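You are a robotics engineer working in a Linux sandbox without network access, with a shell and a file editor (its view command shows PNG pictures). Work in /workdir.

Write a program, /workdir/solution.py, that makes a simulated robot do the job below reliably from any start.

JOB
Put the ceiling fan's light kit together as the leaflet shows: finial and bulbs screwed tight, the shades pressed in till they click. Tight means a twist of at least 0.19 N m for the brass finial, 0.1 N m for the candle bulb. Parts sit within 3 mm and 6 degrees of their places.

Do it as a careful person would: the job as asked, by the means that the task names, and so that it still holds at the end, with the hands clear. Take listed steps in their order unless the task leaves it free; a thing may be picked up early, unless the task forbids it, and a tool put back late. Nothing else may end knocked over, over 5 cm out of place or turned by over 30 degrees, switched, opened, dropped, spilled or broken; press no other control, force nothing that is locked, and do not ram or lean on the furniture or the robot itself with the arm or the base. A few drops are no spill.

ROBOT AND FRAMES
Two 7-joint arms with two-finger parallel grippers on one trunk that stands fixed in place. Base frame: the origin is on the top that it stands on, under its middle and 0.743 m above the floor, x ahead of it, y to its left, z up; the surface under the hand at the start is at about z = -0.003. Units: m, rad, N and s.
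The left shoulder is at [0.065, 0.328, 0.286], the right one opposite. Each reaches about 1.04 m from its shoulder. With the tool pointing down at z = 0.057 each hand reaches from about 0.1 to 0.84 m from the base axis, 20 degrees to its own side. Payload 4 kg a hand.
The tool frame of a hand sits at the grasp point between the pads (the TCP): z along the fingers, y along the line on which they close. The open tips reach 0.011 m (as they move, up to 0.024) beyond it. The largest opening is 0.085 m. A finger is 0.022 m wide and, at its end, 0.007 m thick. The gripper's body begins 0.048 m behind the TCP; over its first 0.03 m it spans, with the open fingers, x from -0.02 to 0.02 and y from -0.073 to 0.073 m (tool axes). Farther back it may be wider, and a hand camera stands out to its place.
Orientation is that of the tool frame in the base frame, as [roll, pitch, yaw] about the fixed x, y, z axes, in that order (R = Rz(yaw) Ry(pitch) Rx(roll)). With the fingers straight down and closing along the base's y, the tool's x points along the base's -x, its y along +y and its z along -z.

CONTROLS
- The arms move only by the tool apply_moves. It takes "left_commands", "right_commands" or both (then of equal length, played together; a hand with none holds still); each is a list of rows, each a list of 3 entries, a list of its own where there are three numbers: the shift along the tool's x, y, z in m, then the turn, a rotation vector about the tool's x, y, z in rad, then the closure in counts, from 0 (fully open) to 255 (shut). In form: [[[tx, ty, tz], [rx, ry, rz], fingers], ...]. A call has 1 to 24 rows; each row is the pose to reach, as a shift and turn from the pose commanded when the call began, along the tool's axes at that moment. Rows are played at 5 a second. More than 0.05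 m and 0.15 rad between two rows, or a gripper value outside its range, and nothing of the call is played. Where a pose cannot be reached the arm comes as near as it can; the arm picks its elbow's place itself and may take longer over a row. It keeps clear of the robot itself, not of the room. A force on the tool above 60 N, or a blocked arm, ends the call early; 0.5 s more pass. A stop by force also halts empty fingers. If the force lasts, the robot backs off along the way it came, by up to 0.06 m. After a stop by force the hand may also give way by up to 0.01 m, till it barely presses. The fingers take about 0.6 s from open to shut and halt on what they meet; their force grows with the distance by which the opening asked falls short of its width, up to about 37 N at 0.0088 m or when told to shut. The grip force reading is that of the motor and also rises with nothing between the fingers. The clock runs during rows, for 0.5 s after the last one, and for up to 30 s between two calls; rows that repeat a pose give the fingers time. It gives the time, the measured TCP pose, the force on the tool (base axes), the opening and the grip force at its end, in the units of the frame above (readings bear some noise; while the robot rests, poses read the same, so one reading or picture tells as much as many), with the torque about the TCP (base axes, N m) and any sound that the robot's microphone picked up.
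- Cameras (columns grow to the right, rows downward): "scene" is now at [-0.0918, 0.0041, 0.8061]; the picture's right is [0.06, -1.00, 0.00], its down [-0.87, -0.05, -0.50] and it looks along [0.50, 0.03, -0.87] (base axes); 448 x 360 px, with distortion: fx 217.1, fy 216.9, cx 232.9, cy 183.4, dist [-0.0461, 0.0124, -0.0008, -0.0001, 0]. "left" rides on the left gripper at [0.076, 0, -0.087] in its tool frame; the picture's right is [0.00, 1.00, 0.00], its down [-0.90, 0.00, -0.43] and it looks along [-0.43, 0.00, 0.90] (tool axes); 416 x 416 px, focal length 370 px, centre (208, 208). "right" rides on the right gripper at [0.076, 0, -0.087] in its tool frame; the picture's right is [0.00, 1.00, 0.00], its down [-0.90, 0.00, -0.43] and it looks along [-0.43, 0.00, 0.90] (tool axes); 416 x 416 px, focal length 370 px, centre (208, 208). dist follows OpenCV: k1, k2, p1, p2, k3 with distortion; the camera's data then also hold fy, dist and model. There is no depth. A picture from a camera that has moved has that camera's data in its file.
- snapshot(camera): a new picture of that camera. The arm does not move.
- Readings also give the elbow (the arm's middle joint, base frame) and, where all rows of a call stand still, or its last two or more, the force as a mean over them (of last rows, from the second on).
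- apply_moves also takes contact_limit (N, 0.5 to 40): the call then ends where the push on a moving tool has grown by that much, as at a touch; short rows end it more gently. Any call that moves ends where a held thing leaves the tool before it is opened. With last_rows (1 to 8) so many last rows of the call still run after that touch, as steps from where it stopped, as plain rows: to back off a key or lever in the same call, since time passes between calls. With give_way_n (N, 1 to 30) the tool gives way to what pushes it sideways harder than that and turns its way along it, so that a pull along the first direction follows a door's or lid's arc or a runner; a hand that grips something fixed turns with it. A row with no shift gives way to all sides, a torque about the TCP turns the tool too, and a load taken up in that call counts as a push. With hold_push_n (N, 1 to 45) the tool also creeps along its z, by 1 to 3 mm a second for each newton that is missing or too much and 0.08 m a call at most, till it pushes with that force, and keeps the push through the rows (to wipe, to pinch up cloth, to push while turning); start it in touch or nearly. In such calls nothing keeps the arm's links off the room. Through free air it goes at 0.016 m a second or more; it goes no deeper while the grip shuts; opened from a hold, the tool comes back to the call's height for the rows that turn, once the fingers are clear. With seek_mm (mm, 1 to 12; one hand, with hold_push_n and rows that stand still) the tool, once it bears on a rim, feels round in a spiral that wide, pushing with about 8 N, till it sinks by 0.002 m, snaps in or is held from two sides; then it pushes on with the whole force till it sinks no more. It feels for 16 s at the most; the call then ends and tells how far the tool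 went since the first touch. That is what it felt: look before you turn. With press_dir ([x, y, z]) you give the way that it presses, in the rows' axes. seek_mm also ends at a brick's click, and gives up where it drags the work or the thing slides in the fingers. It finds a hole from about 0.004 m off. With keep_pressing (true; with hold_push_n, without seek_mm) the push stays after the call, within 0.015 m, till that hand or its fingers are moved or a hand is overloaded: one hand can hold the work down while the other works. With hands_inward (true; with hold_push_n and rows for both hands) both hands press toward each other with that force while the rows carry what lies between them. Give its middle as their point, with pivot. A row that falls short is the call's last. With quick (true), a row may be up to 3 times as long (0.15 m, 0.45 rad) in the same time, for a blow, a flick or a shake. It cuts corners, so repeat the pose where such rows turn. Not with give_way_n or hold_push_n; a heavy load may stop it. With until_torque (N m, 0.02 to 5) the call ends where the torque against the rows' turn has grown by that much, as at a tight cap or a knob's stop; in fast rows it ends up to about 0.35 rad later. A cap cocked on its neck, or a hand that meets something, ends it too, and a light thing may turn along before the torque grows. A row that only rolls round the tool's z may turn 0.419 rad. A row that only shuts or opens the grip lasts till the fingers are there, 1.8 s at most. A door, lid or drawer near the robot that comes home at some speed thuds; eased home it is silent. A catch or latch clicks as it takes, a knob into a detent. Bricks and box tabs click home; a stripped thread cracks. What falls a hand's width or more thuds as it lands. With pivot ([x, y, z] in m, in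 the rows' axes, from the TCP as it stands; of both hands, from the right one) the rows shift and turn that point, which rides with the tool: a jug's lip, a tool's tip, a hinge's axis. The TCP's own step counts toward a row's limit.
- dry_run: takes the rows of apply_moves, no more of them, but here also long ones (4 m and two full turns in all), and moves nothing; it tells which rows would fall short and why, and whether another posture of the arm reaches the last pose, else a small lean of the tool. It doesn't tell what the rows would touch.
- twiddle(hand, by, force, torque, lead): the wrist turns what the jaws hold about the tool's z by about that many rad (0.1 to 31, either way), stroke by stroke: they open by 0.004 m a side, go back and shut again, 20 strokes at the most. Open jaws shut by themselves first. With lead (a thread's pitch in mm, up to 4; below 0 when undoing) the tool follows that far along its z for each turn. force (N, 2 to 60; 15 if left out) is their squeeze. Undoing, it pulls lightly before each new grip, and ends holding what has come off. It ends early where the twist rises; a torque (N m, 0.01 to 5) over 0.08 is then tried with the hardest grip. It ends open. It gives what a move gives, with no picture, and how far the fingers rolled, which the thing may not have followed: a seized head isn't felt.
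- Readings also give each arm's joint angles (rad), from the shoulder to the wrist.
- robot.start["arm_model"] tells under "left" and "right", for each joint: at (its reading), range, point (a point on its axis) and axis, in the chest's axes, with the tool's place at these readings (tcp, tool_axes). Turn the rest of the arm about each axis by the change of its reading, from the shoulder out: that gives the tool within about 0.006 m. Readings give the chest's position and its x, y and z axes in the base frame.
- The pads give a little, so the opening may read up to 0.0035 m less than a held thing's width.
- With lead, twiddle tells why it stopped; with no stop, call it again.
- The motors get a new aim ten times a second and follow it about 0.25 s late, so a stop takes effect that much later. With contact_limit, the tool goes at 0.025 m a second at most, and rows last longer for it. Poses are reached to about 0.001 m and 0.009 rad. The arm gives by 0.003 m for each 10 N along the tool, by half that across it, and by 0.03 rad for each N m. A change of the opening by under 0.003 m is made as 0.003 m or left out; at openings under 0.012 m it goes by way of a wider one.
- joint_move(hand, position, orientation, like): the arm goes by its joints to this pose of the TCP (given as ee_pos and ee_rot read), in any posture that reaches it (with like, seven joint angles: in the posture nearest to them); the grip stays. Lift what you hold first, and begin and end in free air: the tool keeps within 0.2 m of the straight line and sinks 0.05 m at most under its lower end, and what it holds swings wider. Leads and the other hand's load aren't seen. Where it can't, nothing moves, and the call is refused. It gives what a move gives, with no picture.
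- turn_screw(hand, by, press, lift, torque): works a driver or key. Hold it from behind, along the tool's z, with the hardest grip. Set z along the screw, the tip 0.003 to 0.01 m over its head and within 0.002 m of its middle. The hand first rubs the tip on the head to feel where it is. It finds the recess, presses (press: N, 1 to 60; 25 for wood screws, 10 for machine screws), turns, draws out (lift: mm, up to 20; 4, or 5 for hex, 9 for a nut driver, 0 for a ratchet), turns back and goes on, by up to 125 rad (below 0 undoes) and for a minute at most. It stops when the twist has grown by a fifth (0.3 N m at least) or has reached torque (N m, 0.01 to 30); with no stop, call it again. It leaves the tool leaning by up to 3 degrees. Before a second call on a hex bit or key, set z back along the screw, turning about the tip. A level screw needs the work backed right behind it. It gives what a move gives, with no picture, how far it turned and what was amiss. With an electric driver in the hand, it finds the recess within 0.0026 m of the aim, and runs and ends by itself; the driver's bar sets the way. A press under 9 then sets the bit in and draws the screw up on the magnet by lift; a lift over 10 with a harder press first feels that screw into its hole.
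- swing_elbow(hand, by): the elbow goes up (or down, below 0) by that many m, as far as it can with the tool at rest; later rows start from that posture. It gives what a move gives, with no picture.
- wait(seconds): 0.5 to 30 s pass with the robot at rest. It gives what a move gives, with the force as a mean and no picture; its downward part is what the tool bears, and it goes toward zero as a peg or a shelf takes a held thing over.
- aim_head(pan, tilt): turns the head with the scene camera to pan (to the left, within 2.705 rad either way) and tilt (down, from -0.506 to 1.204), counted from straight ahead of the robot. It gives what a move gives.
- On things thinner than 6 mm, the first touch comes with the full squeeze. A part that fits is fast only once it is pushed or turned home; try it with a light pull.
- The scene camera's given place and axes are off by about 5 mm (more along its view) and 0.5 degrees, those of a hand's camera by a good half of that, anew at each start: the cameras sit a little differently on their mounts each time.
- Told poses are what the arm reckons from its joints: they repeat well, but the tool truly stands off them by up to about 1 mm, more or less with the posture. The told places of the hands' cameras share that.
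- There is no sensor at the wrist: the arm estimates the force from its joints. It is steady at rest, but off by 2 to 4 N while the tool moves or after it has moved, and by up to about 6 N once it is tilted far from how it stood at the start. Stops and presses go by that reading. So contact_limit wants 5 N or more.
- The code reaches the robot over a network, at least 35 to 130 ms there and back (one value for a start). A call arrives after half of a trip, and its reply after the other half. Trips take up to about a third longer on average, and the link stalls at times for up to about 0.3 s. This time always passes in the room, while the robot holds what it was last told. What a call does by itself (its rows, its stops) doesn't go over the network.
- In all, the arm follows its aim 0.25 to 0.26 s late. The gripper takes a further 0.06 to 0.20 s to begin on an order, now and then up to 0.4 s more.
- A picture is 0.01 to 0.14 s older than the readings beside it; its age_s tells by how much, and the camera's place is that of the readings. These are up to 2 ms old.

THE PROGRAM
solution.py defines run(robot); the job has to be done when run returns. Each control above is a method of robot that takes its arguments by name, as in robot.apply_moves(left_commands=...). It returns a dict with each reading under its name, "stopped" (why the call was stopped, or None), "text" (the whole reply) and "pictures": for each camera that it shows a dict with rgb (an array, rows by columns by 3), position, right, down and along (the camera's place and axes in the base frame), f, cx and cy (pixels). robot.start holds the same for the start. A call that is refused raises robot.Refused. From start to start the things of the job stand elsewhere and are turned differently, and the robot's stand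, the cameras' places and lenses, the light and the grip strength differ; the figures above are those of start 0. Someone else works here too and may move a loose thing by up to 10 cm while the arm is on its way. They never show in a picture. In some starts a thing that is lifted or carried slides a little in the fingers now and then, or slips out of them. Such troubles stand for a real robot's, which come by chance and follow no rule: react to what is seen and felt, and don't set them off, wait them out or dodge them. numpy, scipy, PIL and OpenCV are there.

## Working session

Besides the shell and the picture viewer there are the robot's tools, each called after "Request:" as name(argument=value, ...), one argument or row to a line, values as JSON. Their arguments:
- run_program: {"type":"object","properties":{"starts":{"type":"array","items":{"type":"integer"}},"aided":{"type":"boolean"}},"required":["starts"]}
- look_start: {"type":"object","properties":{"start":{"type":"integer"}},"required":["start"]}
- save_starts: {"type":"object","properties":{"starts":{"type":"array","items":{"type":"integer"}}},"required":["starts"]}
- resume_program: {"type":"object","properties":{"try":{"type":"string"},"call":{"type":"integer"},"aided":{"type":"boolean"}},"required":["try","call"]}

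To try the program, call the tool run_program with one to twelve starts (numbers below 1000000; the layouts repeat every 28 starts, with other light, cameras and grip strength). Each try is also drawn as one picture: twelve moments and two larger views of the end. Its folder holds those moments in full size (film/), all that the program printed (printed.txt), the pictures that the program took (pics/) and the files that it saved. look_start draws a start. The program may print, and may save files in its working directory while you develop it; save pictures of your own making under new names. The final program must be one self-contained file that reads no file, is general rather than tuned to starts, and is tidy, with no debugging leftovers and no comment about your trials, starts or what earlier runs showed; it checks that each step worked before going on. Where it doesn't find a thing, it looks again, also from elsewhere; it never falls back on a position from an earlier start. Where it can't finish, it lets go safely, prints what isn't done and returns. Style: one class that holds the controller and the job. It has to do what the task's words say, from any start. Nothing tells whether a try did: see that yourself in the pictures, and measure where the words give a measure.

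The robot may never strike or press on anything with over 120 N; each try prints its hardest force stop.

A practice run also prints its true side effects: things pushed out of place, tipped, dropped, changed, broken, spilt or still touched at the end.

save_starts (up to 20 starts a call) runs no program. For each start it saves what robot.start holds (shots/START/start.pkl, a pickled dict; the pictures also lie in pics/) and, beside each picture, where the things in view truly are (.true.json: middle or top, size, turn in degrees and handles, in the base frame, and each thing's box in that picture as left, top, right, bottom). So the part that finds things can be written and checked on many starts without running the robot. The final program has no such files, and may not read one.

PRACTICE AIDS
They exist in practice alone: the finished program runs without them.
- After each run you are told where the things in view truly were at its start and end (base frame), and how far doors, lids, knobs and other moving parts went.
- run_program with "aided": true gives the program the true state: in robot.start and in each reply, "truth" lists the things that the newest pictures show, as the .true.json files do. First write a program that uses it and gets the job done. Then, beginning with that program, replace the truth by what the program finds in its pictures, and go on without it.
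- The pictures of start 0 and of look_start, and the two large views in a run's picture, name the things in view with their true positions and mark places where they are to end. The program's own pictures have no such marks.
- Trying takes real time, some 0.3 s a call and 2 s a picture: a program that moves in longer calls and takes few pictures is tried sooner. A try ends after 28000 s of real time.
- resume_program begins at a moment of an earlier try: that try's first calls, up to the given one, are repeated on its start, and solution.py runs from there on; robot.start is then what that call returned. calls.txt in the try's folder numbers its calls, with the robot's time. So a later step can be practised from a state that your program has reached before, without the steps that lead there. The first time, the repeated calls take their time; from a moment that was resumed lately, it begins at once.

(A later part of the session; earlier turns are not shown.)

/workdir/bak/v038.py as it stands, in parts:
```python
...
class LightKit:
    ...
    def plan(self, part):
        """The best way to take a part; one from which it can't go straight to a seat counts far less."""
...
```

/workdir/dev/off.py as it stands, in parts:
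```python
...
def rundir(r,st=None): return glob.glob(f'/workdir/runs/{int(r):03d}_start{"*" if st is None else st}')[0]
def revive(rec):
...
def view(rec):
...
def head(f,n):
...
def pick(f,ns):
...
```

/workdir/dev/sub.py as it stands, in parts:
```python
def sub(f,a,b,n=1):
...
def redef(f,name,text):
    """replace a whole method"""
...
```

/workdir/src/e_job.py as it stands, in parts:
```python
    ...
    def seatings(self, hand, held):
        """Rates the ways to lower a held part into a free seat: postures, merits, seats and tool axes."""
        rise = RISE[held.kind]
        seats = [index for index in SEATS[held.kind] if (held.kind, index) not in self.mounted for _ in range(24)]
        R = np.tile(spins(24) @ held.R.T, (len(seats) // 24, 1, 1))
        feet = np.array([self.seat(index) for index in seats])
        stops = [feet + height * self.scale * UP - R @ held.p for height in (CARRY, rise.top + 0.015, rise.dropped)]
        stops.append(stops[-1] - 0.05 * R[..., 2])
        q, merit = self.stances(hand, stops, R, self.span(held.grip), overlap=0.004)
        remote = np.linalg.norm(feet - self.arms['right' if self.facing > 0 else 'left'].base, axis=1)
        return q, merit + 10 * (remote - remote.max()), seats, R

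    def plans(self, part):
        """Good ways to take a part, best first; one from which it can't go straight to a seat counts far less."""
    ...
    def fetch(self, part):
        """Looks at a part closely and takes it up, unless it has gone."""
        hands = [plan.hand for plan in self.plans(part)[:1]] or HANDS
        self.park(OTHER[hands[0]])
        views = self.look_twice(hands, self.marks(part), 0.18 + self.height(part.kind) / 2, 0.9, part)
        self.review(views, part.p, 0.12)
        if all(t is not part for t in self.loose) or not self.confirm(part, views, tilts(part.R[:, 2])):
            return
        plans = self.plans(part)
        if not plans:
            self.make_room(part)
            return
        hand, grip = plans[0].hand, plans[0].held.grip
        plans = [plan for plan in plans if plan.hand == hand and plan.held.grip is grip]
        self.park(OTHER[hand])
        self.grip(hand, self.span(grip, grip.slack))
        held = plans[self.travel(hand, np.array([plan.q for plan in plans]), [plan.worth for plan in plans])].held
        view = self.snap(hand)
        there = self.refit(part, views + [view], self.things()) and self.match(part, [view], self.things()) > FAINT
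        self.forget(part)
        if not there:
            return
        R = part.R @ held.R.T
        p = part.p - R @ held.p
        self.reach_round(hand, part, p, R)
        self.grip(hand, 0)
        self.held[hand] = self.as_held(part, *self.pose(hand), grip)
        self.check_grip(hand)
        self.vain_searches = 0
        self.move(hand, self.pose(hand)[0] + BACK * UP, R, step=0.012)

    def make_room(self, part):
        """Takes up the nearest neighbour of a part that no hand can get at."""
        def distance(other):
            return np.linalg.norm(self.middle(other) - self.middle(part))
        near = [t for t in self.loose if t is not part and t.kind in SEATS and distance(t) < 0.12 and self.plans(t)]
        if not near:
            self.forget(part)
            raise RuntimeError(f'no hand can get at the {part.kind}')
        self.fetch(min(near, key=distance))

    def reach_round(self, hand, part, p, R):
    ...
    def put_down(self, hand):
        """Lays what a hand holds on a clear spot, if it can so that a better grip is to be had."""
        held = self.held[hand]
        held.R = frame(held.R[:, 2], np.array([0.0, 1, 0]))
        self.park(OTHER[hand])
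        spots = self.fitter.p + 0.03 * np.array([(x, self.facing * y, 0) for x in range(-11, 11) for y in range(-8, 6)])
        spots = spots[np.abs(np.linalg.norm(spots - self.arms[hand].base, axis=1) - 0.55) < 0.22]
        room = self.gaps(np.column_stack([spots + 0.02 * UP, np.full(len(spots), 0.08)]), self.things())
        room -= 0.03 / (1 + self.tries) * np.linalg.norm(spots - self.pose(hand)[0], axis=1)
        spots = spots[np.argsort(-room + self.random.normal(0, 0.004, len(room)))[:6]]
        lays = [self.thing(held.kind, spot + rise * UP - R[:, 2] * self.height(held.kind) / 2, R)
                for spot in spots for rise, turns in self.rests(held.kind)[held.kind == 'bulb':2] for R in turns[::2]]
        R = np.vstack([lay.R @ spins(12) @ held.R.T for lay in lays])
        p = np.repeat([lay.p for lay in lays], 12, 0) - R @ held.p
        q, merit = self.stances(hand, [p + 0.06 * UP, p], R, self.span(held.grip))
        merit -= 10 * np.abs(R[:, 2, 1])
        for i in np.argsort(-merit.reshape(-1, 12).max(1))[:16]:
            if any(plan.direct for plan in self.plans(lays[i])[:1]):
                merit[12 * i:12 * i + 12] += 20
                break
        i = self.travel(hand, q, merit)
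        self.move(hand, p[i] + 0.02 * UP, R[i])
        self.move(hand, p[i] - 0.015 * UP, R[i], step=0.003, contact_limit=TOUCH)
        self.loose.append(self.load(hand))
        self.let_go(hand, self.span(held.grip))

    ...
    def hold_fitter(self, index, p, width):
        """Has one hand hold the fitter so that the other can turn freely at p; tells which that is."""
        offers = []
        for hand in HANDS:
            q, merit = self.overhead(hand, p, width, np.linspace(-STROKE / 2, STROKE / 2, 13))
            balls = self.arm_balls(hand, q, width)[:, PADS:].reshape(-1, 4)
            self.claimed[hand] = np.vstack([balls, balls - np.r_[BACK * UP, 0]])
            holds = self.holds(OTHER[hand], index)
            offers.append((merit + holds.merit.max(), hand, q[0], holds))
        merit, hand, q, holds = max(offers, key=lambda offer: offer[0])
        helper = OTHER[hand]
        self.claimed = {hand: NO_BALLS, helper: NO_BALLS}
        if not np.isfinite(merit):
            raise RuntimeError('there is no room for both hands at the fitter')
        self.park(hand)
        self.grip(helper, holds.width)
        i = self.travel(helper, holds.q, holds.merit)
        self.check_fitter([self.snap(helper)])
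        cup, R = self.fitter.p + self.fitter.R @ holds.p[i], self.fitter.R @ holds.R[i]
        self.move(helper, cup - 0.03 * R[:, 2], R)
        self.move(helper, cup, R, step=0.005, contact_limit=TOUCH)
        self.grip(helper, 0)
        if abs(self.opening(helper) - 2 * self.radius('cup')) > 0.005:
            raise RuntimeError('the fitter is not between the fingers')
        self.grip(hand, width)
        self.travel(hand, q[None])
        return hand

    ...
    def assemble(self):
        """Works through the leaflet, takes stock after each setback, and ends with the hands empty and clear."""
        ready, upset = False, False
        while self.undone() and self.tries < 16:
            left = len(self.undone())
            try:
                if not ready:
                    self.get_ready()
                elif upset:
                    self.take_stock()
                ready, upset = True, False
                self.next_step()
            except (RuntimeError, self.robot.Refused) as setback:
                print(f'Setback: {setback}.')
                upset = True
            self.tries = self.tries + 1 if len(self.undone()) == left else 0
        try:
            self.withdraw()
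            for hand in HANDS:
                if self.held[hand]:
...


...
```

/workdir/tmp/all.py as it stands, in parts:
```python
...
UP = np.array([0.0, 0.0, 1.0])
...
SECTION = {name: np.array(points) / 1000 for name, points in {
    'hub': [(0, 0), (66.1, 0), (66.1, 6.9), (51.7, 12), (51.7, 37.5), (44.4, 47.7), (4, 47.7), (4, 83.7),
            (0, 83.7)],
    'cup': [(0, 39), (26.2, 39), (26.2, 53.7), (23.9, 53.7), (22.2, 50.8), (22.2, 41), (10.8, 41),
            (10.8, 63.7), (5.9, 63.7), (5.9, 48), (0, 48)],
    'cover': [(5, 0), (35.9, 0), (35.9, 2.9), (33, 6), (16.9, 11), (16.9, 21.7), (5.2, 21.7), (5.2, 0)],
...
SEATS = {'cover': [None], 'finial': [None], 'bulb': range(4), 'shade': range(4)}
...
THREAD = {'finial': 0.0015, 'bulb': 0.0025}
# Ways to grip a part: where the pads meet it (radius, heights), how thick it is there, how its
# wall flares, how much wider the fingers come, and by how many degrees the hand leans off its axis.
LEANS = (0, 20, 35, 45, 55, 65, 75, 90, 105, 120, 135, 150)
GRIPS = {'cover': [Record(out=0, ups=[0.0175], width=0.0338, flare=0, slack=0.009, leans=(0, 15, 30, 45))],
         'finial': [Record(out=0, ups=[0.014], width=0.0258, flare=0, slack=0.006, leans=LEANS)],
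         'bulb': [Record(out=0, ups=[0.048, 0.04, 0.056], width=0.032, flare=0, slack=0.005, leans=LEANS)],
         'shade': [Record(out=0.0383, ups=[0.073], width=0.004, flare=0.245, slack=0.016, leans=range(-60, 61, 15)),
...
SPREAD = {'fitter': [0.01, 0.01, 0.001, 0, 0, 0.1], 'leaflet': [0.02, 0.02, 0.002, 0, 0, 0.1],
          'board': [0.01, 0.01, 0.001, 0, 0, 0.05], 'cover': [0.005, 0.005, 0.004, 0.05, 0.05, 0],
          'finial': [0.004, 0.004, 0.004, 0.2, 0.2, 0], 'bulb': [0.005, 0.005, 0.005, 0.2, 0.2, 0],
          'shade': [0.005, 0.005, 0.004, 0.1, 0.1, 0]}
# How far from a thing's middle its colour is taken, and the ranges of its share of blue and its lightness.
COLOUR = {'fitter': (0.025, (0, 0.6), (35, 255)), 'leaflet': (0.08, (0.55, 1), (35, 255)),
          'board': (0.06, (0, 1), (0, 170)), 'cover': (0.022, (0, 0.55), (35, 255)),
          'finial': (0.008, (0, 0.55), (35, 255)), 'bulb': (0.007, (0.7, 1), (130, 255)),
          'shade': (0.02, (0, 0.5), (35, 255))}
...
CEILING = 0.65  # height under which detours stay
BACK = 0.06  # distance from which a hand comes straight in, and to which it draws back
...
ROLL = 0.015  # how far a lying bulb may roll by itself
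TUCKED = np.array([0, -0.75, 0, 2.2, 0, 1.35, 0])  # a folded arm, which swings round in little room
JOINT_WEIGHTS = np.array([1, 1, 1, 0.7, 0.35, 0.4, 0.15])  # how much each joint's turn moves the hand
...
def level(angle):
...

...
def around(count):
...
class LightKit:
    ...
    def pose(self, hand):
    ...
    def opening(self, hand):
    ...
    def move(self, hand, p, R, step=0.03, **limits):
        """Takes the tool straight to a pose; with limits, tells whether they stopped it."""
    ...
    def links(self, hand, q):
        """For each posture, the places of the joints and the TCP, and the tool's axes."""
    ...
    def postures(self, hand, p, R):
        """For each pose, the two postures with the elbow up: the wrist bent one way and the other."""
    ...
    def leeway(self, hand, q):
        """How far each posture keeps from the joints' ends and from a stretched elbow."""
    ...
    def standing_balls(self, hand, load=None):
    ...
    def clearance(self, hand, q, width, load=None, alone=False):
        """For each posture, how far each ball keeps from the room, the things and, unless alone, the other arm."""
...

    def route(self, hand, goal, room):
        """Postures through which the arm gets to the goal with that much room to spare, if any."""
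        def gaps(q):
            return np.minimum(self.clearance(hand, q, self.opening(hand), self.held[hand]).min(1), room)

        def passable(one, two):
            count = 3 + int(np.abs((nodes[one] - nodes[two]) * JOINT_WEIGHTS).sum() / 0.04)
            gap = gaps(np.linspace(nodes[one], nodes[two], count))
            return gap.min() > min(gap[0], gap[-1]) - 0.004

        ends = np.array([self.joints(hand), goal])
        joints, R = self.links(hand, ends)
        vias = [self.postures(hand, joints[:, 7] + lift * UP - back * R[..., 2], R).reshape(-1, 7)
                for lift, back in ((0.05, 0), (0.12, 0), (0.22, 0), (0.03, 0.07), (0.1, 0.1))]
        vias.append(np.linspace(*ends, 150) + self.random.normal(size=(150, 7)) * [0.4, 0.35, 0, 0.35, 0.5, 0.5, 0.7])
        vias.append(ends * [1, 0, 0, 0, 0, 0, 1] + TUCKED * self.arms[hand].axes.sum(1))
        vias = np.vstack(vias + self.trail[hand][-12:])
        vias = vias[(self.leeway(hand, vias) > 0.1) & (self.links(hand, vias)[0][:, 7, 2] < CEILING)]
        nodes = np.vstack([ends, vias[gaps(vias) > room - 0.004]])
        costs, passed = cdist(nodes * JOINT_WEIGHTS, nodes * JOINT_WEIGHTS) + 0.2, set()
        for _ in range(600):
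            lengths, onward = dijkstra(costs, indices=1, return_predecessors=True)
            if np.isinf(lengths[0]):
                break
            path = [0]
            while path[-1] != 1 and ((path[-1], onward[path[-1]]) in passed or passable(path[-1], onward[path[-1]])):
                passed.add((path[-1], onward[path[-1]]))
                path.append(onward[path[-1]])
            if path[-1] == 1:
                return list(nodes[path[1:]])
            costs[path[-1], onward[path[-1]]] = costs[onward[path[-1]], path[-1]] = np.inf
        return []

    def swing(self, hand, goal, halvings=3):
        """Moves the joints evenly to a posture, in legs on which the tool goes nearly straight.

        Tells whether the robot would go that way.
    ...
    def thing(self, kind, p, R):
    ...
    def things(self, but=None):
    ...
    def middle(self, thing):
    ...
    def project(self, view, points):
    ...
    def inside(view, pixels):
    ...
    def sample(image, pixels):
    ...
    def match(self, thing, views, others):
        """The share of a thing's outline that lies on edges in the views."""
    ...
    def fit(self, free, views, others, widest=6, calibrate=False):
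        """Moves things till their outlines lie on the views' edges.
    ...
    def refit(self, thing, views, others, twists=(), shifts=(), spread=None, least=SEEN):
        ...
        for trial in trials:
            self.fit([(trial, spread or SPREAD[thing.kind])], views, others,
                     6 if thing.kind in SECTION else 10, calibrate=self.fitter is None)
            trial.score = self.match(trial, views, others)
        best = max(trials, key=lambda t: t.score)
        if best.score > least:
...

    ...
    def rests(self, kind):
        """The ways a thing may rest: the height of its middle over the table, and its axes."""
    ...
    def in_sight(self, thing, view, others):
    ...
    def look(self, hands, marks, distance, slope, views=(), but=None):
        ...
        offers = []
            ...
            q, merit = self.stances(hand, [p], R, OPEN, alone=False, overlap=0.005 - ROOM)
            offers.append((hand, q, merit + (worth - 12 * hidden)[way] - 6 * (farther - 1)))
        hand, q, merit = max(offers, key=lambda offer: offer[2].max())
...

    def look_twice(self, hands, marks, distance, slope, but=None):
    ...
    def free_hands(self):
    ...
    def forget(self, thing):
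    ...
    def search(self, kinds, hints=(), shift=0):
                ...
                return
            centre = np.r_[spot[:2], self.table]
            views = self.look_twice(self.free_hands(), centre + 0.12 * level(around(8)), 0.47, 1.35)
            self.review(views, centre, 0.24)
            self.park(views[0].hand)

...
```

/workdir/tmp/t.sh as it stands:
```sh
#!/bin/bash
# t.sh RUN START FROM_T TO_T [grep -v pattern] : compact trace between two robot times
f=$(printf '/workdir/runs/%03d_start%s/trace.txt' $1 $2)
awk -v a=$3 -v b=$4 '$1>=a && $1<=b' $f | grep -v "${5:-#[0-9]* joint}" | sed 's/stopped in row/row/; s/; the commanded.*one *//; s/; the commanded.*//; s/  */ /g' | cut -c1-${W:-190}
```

View /workdir/tmp/v.png

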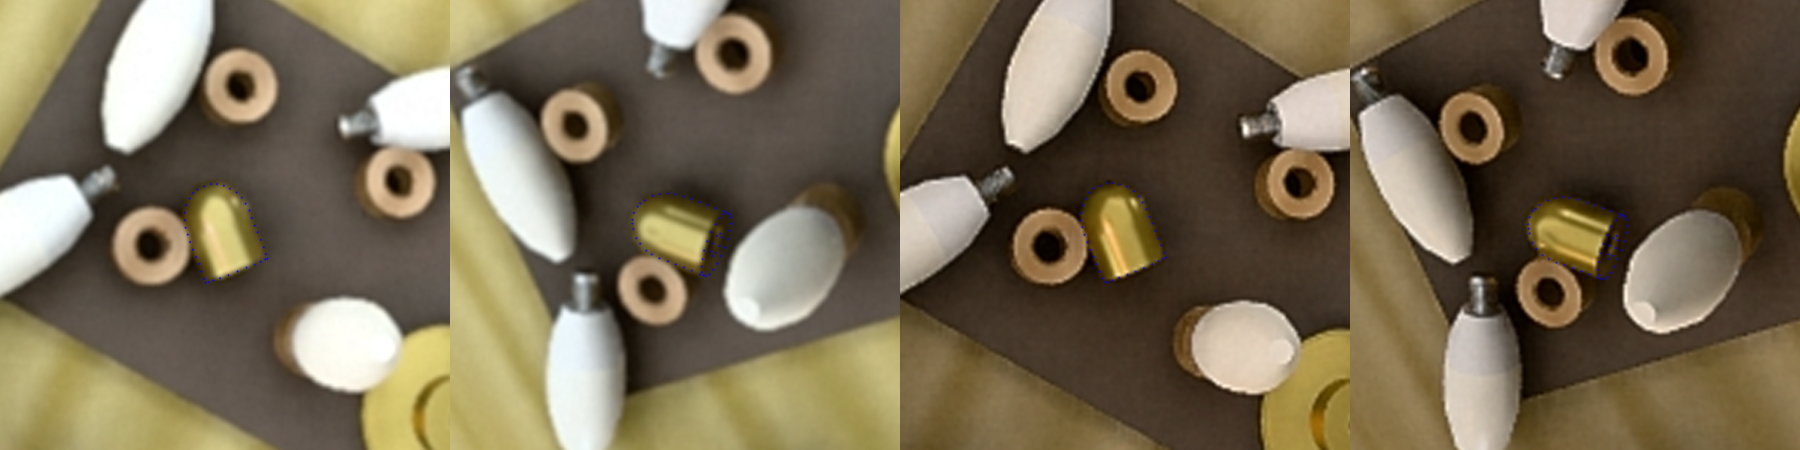

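```bash
cd /workdir && W=120 tmp/t.sh 52 166 100 135 '#'; cat > tmp/col.py <<'E'
exec(open('/workdir/dev/off.py').read())
from multiprocessing import Pool
def one(f):
    S=head(f,36); out={}
    for i,r in enumerate(S[:-2]):
        k=revive(S[i+2])
        if k.fitter is None or i<9: continue
        v=view(r)
        for t in k.loose+[k.fitter]:
            if t.score<0.55 or t.kind=='board' or not k.in_sight(t,v,k.things()): continue
            px=k.project(v,k.middle(t)[None,None]+COLOUR[t.kind][0]*level(around(7))); rgb=k.sample(v.rgb,px)[0]
            if k.inside(v,px).all() and k.match(t,[v],k.things())>0.45: out.setdefault(t.kind,[]).append((np.median(rgb[:,2]/(rgb.max(1)+1)),np.median(rgb.max(1))))
    g=lambda kind,q,j: np.percentile(np.array(out[kind])[:,j],q) if kind in out else np.nan
    return (g('finial',75,0),g('cover',75,0),g('shade',75,0),g('fitter',75,0),g('bulb',20,0),g('bulb',20,1)/255,f.split('/')[-2])
F=sorted(sum([glob.glob('/workdir/runs/%03d_start*/views.pkl'%r) for r in (44,45,46,49,52)],[]))
with Pool(2) as P: R=P.map(one,F)
A=np.array([r[:6] for r in R]); print(len(R),'finial cover shade fitter bulbblue bulblight')
for j in range(6):
    a=np.sort(A[:,j][~np.isnan(A[:,j])]); print(np.round(a[:5],2),'..',np.round(np.median(a),2),'..',np.round(a[-6:],2))
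print([np.round(r[:6],2) for r in R if r[6]=='052_start110'])
S=pick(rundir(52,110)+'/views.pkl',[12,13,14]); k=revive(S[14])
for n in (12,13):
    v=view(S[n]); rgb=k.sample(v.rgb,k.project(v,np.array([[[0.7625,-0.197,0.011]]])+0.008*level(around(7))))[0]; print(np.round(rgb).astype(int).tolist())
E
python3 tmp/col.py
```

```text
 132.3 54 snap right v12 [ 0.699 -0.125 0.445] [ 0.21 -0.16 -0.96]
 135.0 54 snap right v13 [ 0.8 -0.433 0.4 ] [ 0. 0.5 -0.87]
 135.0 66 found <board [ 0.7729 -0.2376 -0.0017] [-0.99 0.1 0. ] 0.68>
 135.0 66 found <board [ 0.7775 -0.1917 -0.0018] [ 0.99 -0.1 0. ] 0.56>
 135.0 68 found <cover [ 0.7283 -0.315 0.0119] [0.01 0.02 1. ] 0.80>
 135.0 72 found <bulb [ 0.7247 -0.124 0.0163] [-0.83 0.56 0.07] 0.79>
 135.0 72 found <bulb [ 0.7354 -0.2494 0.0449] [-0.01 0.02 1. ] 0.78>
 135.0 72 found <bulb [ 0.8427 -0.2603 0.0158] [ 0.57 -0.82 0.05] 0.76>
 135.0 72 found <bulb [ 0.8148 -0.146 0.016 ] [-1. 0.02 0.03] 0.76>
55 finial cover shade fitter bulbblue bulblight
[0.07 0.08 0.1  0.1  0.1 ] .. 0.28 .. [0.42 0.42 0.43 0.45 0.45 0.46]
[0.25 0.25 0.27 0.27 0.27] .. 0.36 .. [0.42 0.43 0.45 0.45 0.46 0.49]
[0.06 0.06 0.07 0.07 0.07] .. 0.15 .. [0.2  0.2  0.21 0.24 0.35 0.37]
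[0.17 0.18 0.23 0.28 0.3 ] .. 0.36 .. [0.45 0.46 0.47 0.47 0.49 0.54]
[0.73 0.74 0.74 0.74 0.75] .. 0.84 .. [0.9  0.9  0.91 0.92 0.93 0.93]
[0.56 0.57 0.63 0.66 0.68] .. 0.82 .. [0.91 0.91 0.91 0.92 0.94 0.94]
[array([ nan, 0.49, 0.18, 0.54, 0.91, 0.87])]
[[162, 150, 87], [228, 216, 140], [212, 191, 122], [227, 204, 142], [220, 203, 130], [158, 147, 81], [116, 103, 44]]
[[115, 103, 46], [200, 191, 123], [208, 195, 123], [209, 195, 122], [211, 200, 128], [141, 132, 73], [94, 83, 33]]
```

```bash
cd /workdir && cat src/*.py > bak/v052.py && python3 - <<'E'
import sys; sys.path.insert(0,'dev')
from sub import *
sub('a','''# Ways to grip a part: where the pads meet it (radius, heights), how thick it is there, how its
# wall flares, how much wider the fingers come, and by how many degrees the hand leans off its axis.''',
'''# Ways to grip a part: where the pads meet it (radius, heights), how thick it is there, how these faces
# flare off its axis, how much wider the fingers come, and by how many degrees the hand leans.''')
sub('a','''         'finial': [Record(out=0, ups=[0.014], width=0.0258, flare=0, slack=0.006, leans=LEANS)],
''','''         'finial': [Record(out=0, ups=[0.014], width=0.0258, flare=0, slack=0.006, leans=LEANS),
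                    Record(out=0, ups=[0.0175], width=0.0349, flare=np.pi / 2, slack=0.007, leans=[0])],
''')
sub('a',"'fitter': (0.025, (0, 0.6), (35, 255))","'fitter': (0.025, (0, 0.66), (35, 255))")
sub('a',"'cover': (0.022, (0, 0.55), (35, 255))","'cover': (0.022, (0, 0.6), (35, 255))")
sub('a',"'finial': (0.008, (0, 0.55), (35, 255))","'finial': (0.008, (0, 0.6), (35, 255))")
redef('b','route','''    def route(self, hand, goal, room):
        """Postures through which the arm gets to the goal with that much room to spare, if any."""
        def gaps(q):
            return np.minimum(self.clearance(hand, q, self.opening(hand), self.held[hand]).min(1), room)

        def toll(one, two):
            """What a leg costs extra for staying near things after it has left a tight end."""
            count = 3 + int(np.abs((nodes[one] - nodes[two]) * JOINT_WEIGHTS).sum() / 0.04)
            gap, gain = gaps(np.linspace(nodes[one], nodes[two], count)), 0.002 * np.arange(count)
            wanted = np.minimum(np.minimum(gap[0] + gain, gap[-1] + gain[::-1]), room) - 0.004
            return 200 * max((wanted - gap).max(), 0) if gap.min() > wanted.min() else np.inf

        ends = np.array([self.joints(hand), goal])
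        joints, R = self.links(hand, ends)
        vias = [self.postures(hand, joints[:, 7] + lift * UP - back * R[..., 2], R).reshape(-1, 7)
                for lift, back in ((0.05, 0), (0.12, 0), (0.22, 0), (0.03, 0.07), (0.1, 0.1))]
        vias.append(np.linspace(*ends, 150) + self.random.normal(size=(150, 7)) * [0.4, 0.35, 0, 0.35, 0.5, 0.5, 0.7])
        vias.append(ends * [1, 0, 0, 0, 0, 0, 1] + TUCKED * self.arms[hand].axes.sum(1))
        vias = np.vstack(vias + self.trail[hand][-12:])
        vias = vias[(self.leeway(hand, vias) > 0.1) & (self.links(hand, vias)[0][:, 7, 2] < CEILING)]
        nodes = np.vstack([ends, vias[gaps(vias) > room - 0.004]])
        costs, checked = cdist(nodes * JOINT_WEIGHTS, nodes * JOINT_WEIGHTS) + 0.2, set()
        for _ in range(1200):
            lengths, onward = dijkstra(costs, indices=1, return_predecessors=True)
            if np.isinf(lengths[0]):
                break
            path = [0]
            while path[-1] != 1 and (path[-1], onward[path[-1]]) in checked:
                path.append(onward[path[-1]])
            if path[-1] == 1:
                return list(nodes[path[1:]])
            one, two = path[-1], onward[path[-1]]
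            costs[one, two] = costs[two, one] = costs[one, two] + toll(one, two)
            checked |= {(one, two), (two, one)}
        return []
''')
sub('c','''            self.fit([(trial, spread or SPREAD[thing.kind])], views, others,
                     6 if thing.kind in SECTION else 10, calibrate=self.fitter is None)
            trial.score = self.match(trial, views, others)
''','''            trued = self.fit([(trial, spread or SPREAD[thing.kind])], views, others,
                             6 if thing.kind in SECTION else 10, calibrate=self.fitter is None)
            trial.score = self.match(trial, trued, others)
''')
sub('d','''        offers = []
        for hand in hands:
''','''        straddles = self.gaps(np.column_stack([p, np.full(len(p), 0.035)]), self.things()) < 0
        offers = []
        for hand in hands:
''')
sub('d','''            offers.append((hand, q, merit + (worth''','''            merit[straddles] = -np.inf
            offers.append((hand, q, merit + (worth''')
sub('d','''            centre = np.r_[spot[:2], self.table]
            views = self.look_twice(self.free_hands(), centre + 0.12 * level(around(8)), 0.47, 1.35)
''','''            centre, distance = np.r_[spot[:2], self.table], max(0.47 - 0.02 * self.tries, 0.37)
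            views = self.look_twice(self.free_hands(), centre + 0.12 * level(around(8)), distance, 1.35)
''')
sub('e','''        remote = np.linalg.norm(feet''','''        if abs(held.R[1, 2]) > 0.9:  # held by its ends, with a finger under it
            merit[:] = -np.inf
        remote = np.linalg.norm(feet''')
sub('e','''        if not plans:
            self.make_room(part)
            return
''','''        if all(plan.worth < CRAMPED for plan in plans) and self.make_room(part):
            return
        if not plans:
            self.forget(part)
            raise RuntimeError(f'no hand can get at the {part.kind}')
''')
sub('e','''        self.move(hand, self.pose(hand)[0] + BACK * UP, R, step=0.012)

''','''        self.lift(hand)

    def lift(self, hand):
        """Lifts a part; from under something that overhangs it, it is first drawn out."""
        def rubbing(out):
            way = np.vstack([np.linspace(ease, ease + out, 6), np.linspace(ease + out, BACK * UP + out, 11)])
            gap = self.gaps(balls + np.pad(way, [(0, 0), (0, 1)])[:, None], self.things()).min(1)
            return np.maximum(0.001 - gap, 0).sum() + np.linalg.norm(out)

        (p, R), balls, ease = self.pose(hand), self.standing_balls(hand, self.held[hand]), 0.005 * UP
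        out = min([0 * UP, *0.025 * level(around(12)), *0.05 * level(around(12))], key=rubbing)
        if out.any():
            self.move(hand, p + ease + out, R, step=0.005)
        self.move(hand, p + BACK * UP + out, R, step=0.012)

''')
redef('e','make_room','''    def make_room(self, part):
        """Goes for the nearest neighbour of a part that is hard to get at; tells whether there is one to be had."""
        def distance(other):
            return np.linalg.norm(self.middle(other) - self.middle(part))
        near = [t for t in self.loose if t is not part and t.kind in SEATS and distance(t) < 0.12
                and any(plan.worth > CRAMPED / 2 for plan in self.plans(t))]
        if near:
            self.fetch(min(near, key=distance))
        return bool(near)
''')
sub('e',"self.rests(held.kind)[held.kind == 'bulb':2] for R","self.rests(held.kind)[held.kind == 'bulb':3] for R")
sub('e',"self.tries < 16","self.tries < 24")
sub('a','''TUCKED = ''','''CRAMPED = -25  # worth under which a way to take a part leaves the fingers too little room
TUCKED = ''')
E
grep -n "def put_down" -A 24 src/e_job.py
```

```text
149:    def put_down(self, hand):
150-        """Lays what a hand holds on a clear spot, if it can so that a better grip is to be had."""
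151-        held = self.held[hand]
152-        held.R = frame(held.R[:, 2], np.array([0.0, 1, 0]))
153-        self.park(OTHER[hand])
154-        spots = self.fitter.p + 0.03 * np.array([(x, self.facing * y, 0) for x in range(-11, 11) for y in range(-8, 6)])
155-        spots = spots[np.abs(np.linalg.norm(spots - self.arms[hand].base, axis=1) - 0.55) < 0.22]
156-        room = self.gaps(np.column_stack([spots + 0.02 * UP, np.full(len(spots), 0.08)]), self.things())
157-        room -= 0.03 / (1 + self.tries) * np.linalg.norm(spots - self.pose(hand)[0], axis=1)
158-        spots = spots[np.argsort(-room + self.random.normal(0, 0.004, len(room)))[:6]]
159-        lays = [self.thing(held.kind, spot + rise * UP - R[:, 2] * self.height(held.kind) / 2, R)
160-                for spot in spots for rise, turns in self.rests(held.kind)[held.kind == 'bulb':2] for R in turns[::2]]
161-        R = np.vstack([lay.R @ spins(12) @ held.R.T for lay in lays])
162-        p = np.repeat([lay.p for lay in lays], 12, 0) - R @ held.p
163-        q, merit = self.stances(hand, [p + 0.06 * UP, p], R, self.span(held.grip))
164-        merit -= 10 * np.abs(R[:, 2, 1])
165-        for i in np.argsort(-merit.reshape(-1, 12).max(1))[:16]:
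166-            if any(plan.direct for plan in self.plans(lays[i])[:1]):
167-                merit[12 * i:12 * i + 12] += 20
168-                break
169-        i = self.travel(hand, q, merit)
170-        self.move(hand, p[i] + 0.02 * UP, R[i])
171-        self.move(hand, p[i] - 0.015 * UP, R[i], step=0.003, contact_limit=TOUCH)
172-        self.loose.append(self.load(hand))
173-        self.let_go(hand, self.span(held.grip))Traceback (most recent call last):
  File "<stdin>", line 50, in <module>
  File "/workdir/dev/sub.py", line 3, in sub
    s=open(f).read(); assert a in s,(f,a); open(f,'w').write(s.replace(a,b) if n==0 else s.replace(a,b,n))
                             ^^^^^^
AssertionError: ('/workdir/src/c_see.py', '            self.fit([(trial, spread or SPREAD[thing.kind])], views, others,\n                     6 if thing.kind in SECTION else 10, calibrate=self.fitter is None)\n            trial.score = self.match(trial, views, others)\n')
```

```bash
cd /workdir && wc -l src/*.py && cat src/a_head.py
```

```text
  210 src/a_head.py
  218 src/b_arm.py
  268 src/c_see.py
  216 src/d_find.py
  480 src/e_job.py
 1392 total
"""Puts a ceiling fan's light kit together: cover, finial, four bulbs, four shades.

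Every part is a solid of revolution, and is found by matching its outline to the edges in
the hands' pictures. One hand fetches a part and sets it in while the other watches. Then
one hand holds the fitter while the other screws, or a hand presses till the click.
"""
import contextlib
import itertools
from types import SimpleNamespace as Record

import cv2
import numpy as np
from scipy.sparse.csgraph import dijkstra
from scipy.spatial.distance import cdist
from scipy.spatial.transform import Rotation

HANDS = ('left', 'right')
OTHER = {'left': 'right', 'right': 'left'}
UP = np.array([0.0, 0.0, 1.0])
DOWN_AXES = np.array([[0.0, 1, 0], [1, 0, 0], [0, 0, -1]])
NO_BALLS = np.zeros((0, 4))

# Sections as (radius, height) in mm for a kit of scale 1, from below outward, up and inward.
SECTION = {name: np.array(points) / 1000 for name, points in {
    'hub': [(0, 0), (66.1, 0), (66.1, 6.9), (51.7, 12), (51.7, 37.5), (44.4, 47.7), (4, 47.7), (4, 83.7),
            (0, 83.7)],
    'cup': [(0, 39), (26.2, 39), (26.2, 53.7), (23.9, 53.7), (22.2, 50.8), (22.2, 41), (10.8, 41),
            (10.8, 63.7), (5.9, 63.7), (5.9, 48), (0, 48)],
    'cover': [(5, 0), (35.9, 0), (35.9, 2.9), (33, 6), (16.9, 11), (16.9, 21.7), (5.2, 21.7), (5.2, 0)],
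    'finial': [(0, 13), (4.6, 13), (4.6, 0), (12.9, 0), (12.9, 21.3), (11.7, 26.9), (8.3, 31.9),
               (3.9, 34.9), (0, 34.9)],
    'bulb': [(0, 0), (5.4, 0), (5.4, 14.9), (8.8, 14.9), (14, 26.8), (15.6, 37), (16, 47.9), (15.3, 59.7),
             (10.8, 74.9), (3.7, 85.8), (0, 85.8)],
    'shade': [(18, 0), (21.2, 0), (21.2, 15.4), (28, 24.3), (33.9, 34.6), (36.9, 62.3), (43.4, 83.8),
              (39.6, 83.8), (34.5, 62), (31, 34), (17.8, 15), (17.8, 0)],
    'holder': [(6, 0), (13.5, 0), (13.5, 16.4), (6.1, 16.4), (6.1, 0)],
    'column': [(0, 0), (47, 0), (47, 170), (70, 230), (70, 330), (0, 330)],
    'mast': [(0, 0), (62, 0), (62, 25), (45, 30), (45, 250), (20, 900), (0, 900)],
}.items()}
CUP_CIRCLE = 0.0942
SHADE_MOUTH = 0.0396
HOLDERS = np.array([(x, y, 0.0057) for x in (-0.0365, 0.0365) for y in (-0.0605, 0.015)])
# The leaflet on its stand and the bulbs' board: the corners of the face, and the section across x.
FACE = {'leaflet': np.array([(-0.21, 0, 0.003), (0.21, 0, 0.003), (0.21, -0.148, 0.26), (-0.21, -0.148, 0.26)]),
        'board': np.array([(-1, -1, 1), (1, -1, 1), (1, 1, 1), (-1, 1, 1)]) * (0.08, 0.125, 0.006)}
PRISM = {'leaflet': np.array([(0, 0), (-0.152, 0.265), (-0.195, 0), (0, 0)]),
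         'board': np.array([(-1, -1), (1, -1), (1, 1), (-1, 1), (-1, -1)]) * (0.125, 0.006)}

# The leaflet's steps: each kind of part with its seats, the stud (None) or the cups.
SEATS = {'cover': [None], 'finial': [None], 'bulb': range(4), 'shade': range(4)}
# How high over the fitter's foot a part's lower end is: where it first may touch, on the
# seat's rim, dropped in, and home.
RISE = {'cover': Record(top=0.0837, rim=0.056, dropped=0.0477, home=0.0477),
        'finial': Record(top=0.0837, rim=0.0837, dropped=0.0788, home=0.0694),
        'bulb': Record(top=0.0637, rim=0.0637, dropped=0.0554, home=0.049),
        'shade': Record(top=0.135, rim=0.052, dropped=0.0432, home=0.0422)}
THREAD = {'finial': 0.0015, 'bulb': 0.0025}
# Ways to grip a part: where the pads meet it (radius, heights), how thick it is there, how these faces
# flare off its axis, how much wider the fingers come, and by how many degrees the hand leans.
LEANS = (0, 20, 35, 45, 55, 65, 75, 90, 105, 120, 135, 150)
GRIPS = {'cover': [Record(out=0, ups=[0.0175], width=0.0338, flare=0, slack=0.009, leans=(0, 15, 30, 45))],
         'finial': [Record(out=0, ups=[0.014], width=0.0258, flare=0, slack=0.006, leans=LEANS),
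                    Record(out=0, ups=[0.0175], width=0.0349, flare=np.pi / 2, slack=0.007, leans=[0])],
         'bulb': [Record(out=0, ups=[0.048, 0.04, 0.056], width=0.032, flare=0, slack=0.005, leans=LEANS)],
         'shade': [Record(out=0.0383, ups=[0.073], width=0.004, flare=0.245, slack=0.016, leans=range(-60, 61, 15)),
                   Record(out=0, ups=[0.052], width=0.073, flare=0, slack=0.008, leans=LEANS[4:])]}
# Places on a pad: across it, and back from the finger's tip.
PAD_SPOTS = np.array([(0, 0.005), (0, 0.0065), (0, 0.008), (0, 0.011), (0, 0.015), (0.003, 0.008),
                      (-0.003, 0.008), (0.0045, 0.0065), (-0.0045, 0.0065), (0.006, 0.005), (-0.006, 0.005)])

# How far a first guess may be off along and about a thing's own axes, in m and rad.
SPREAD = {'fitter': [0.01, 0.01, 0.001, 0, 0, 0.1], 'leaflet': [0.02, 0.02, 0.002, 0, 0, 0.1],
          'board': [0.01, 0.01, 0.001, 0, 0, 0.05], 'cover': [0.005, 0.005, 0.004, 0.05, 0.05, 0],
          'finial': [0.004, 0.004, 0.004, 0.2, 0.2, 0], 'bulb': [0.005, 0.005, 0.005, 0.2, 0.2, 0],
          'shade': [0.005, 0.005, 0.004, 0.1, 0.1, 0]}
# How far from a thing's middle its colour is taken, and the ranges of its share of blue and its lightness.
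COLOUR = {'fitter': (0.025, (0, 0.66), (35, 255)), 'leaflet': (0.08, (0.55, 1), (35, 255)),
          'board': (0.06, (0, 1), (0, 170)), 'cover': (0.022, (0, 0.6), (35, 255)),
          'finial': (0.008, (0, 0.6), (35, 255)), 'bulb': (0.007, (0.7, 1), (130, 255)),
          'shade': (0.02, (0, 0.5), (35, 255))}
# The share of an outline that must lie on edges: for a fit to need no bettering, for a thing
# to count as found, and for one to count as still there.
SURE, SEEN, FAINT = 0.62, 0.45, 0.35
# Where each hand first looks over the work place, and at which slopes.
AHEAD = (0.5, 0, 0)
SURVEY = {'left': [(AHEAD, 1.25), ((0.5, -0.15, 0.1), 1.05)], 'right': [(AHEAD, 1.25), ((0.5, 0.15, 0.1), 1.05)]}
# With y counted the way that the leaflet faces: where to look for parts, and where the ground that these
# looks show begins, is well in view, and ends.
SEARCH_SPOTS = np.array([(0.2, 0.2), (0.8, 0.2), (0.5, 0.05), (0.82, 0.38), (0.8, -0.1), (0.2, -0.1),
                         (0.42, 0.35), (0, 0.16), (0, -0.16)])
SEEN_GROUND = (-0.36, -0.28, 0.55, 0.7)

OPEN = 0.085  # the hand's largest opening
PADS = 48  # so many of a hand's balls stand for the fingers' ends
KNUCKLE = (0.019, 0.041)  # where a finger meets a shade's rim: out from the pad, back from the tip
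ROOM = 0.025  # clearance that an arm keeps on its way
ALOFT = 0.27  # height that an arm keeps over ground that it has not seen
CEILING = 0.65  # height under which detours stay
BACK = 0.06  # distance from which a hand comes straight in, and to which it draws back
CARRY = 0.165  # height at which a part's lower end is brought over the fitter
TOUCH = 7  # push that counts as a touch, N
HARDEST = 44  # push at which a shade that has not clicked is left off, N
TIGHT = 0.45  # torque read at the wrist at which a thread is tight, N m
STROKE = 5.0  # turn of the wrist between two grips, rad
ROLL = 0.015  # how far a lying bulb may roll by itself
TUCKED = np.array([0, -0.75, 0, 2.2, 0, 1.35, 0])  # a folded arm, which swings round in little room
JOINT_WEIGHTS = np.array([1, 1, 1, 0.7, 0.35, 0.4, 0.15])  # how much each joint's turn moves the hand
CAMERA_AT = np.array([0.076, 0, -0.087])
CAMERA_AXES = np.array([[0, -0.9026, -0.4305], [1, 0, 0], [0, -0.4305, 0.9026]])


def unit(v):
    return v / (np.linalg.norm(v, axis=-1, keepdims=True) + 1e-12)


def turn(vector):
    return Rotation.from_rotvec(vector).as_matrix()


def rotation_vector(matrix):
    return Rotation.from_matrix(matrix).as_rotvec()


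def level(angle):
    return np.stack([np.cos(angle), np.sin(angle), np.zeros_like(angle, float)], -1)


def frame(z, x):
    """Axes with the given z, and with x as near to the given one as can be."""
    z = unit(z)
    x = unit(x - z * (z @ x))
    return np.column_stack([x, np.cross(z, x), z])


def around(count):
    return np.arange(count) * 2 * np.pi / count


def spins(count):
    return turn(np.outer(around(count), UP))


def righting(axis):
    """The shortest turn that sets an axis upright."""
    return turn(unit(np.cross(axis, UP)) * np.arccos(np.clip(axis[2], -1, 1)))


def tilts(axis):
    """Turns that raise an axis a little, lower it, and set it end for end."""
    return np.outer([0.4, -0.4, np.pi], unit(np.cross(axis, UP)))


def beyond(polygon, x, y):
    """How far points lie outside a polygon; below zero inside. A side at x = 0 may be left out."""
    (x0, y0), (dx, dy) = polygon[:-1].T[..., None], np.diff(polygon, axis=0).T[..., None]
    x, y = x - x0, y - y0
    share = np.clip((x * dx + y * dy) / (dx * dx + dy * dy), 0, 1)
    crossings = np.sum(((y < 0) != (y < dy)) & ((x * dy < y * dx) == (dy > 0)), 0)
    return np.sqrt(np.min((x - share * dx) ** 2 + (y - share * dy) ** 2, 0)) * (1 - 2 * (crossings % 2))


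def apart(balls, others):
    """How far each ball (x, y, z, radius) keeps clear of the other balls."""
    batches = np.array_split(balls.reshape(-1, 4), 1 + balls.size // 4000)
    gap = np.concatenate([(cdist(batch[:, :3], others[:, :3]) - others[:, 3]).min(1) for batch in batches])
    return gap.reshape(balls.shape[:-1]) - balls[..., 3]


def tip_reach(width):
    """How far the finger tips reach beyond the TCP at this opening."""
    return np.sqrt(0.0571 ** 2 - (width / 2 - 0.0054) ** 2) - 0.0324


def hand_balls(width):
    """Balls (x, y, z, radius in the tool frame) that stand for a hand; the pads come first."""
    tip, half = tip_reach(width), width / 2
    balls = [(x, side * (half + 0.0035), tip - z, 0.0035) for side in (-1, 1)
             for x in (-0.008, 0, 0.008) for z in (0.003, 0.011, 0.019, 0.027, 0.035)]
    balls += [(x, side * (half + 0.01), tip - z, 0.0035) for side in (-1, 1)
              for x in (-0.005, 0, 0.005) for z in (0.009, 0.016, 0.023)]
    for side in (-1, 1):
        balls += [(0, side * (half + 0.011), tip - 0.036, 0.011),
                  (0, side * (half + 0.018), tip - 0.052, 0.017),
                  (0, side * (0.04 + width / 6), -0.068, 0.022)]
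    return np.array(balls + [(0, 0, -0.076, 0.028), (0, 0, -0.11, 0.045), (0, 0, -0.16, 0.047),
                             (0.076, 0, -0.095, 0.033), (0.055, 0, -0.13, 0.03)])


class LightKit:
    """The controller and the job. A step that goes wrong raises RuntimeError and is tried anew."""

    def __init__(self, robot):
        self.robot, self.now = robot, robot.start
        self.arms = {hand: self.stretched_arm(hand) for hand in HANDS}
        self.closure = {hand: 0 for hand in HANDS}
        self.held = {hand: None for hand in HANDS}
        self.claimed = {hand: NO_BALLS for hand in HANDS}
        self.trail = {hand: [] for hand in HANDS}
        self.mount = {hand: np.zeros(6) for hand in HANDS}
        self.scale, self.table, self.floor = 1.0, 0.0, ALOFT
        self.facing = 1  # whether the leaflet faces along y or against it
        self.fixed = [self.thing('mast', np.zeros(3), np.eye(3))]
        self.fixed += [self.thing('column', arm.base * [1, 1, 0], np.eye(3)) for arm in self.arms.values()]
        self.fitter, self.leaflet, self.loose, self.mounted, self.done = None, None, [], {}, set()
        self.hints = []  # where things were last seen before they went missing
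        self.phantoms = []  # where a closer look did not bear a thing out
        self.foiled = []  # where, and from which side, the fingers did not get round a part
        self.clicked, self.settled = False, False
        self.tries, self.vain_searches = 0, 0
        self.random = np.random.default_rng(0)
```

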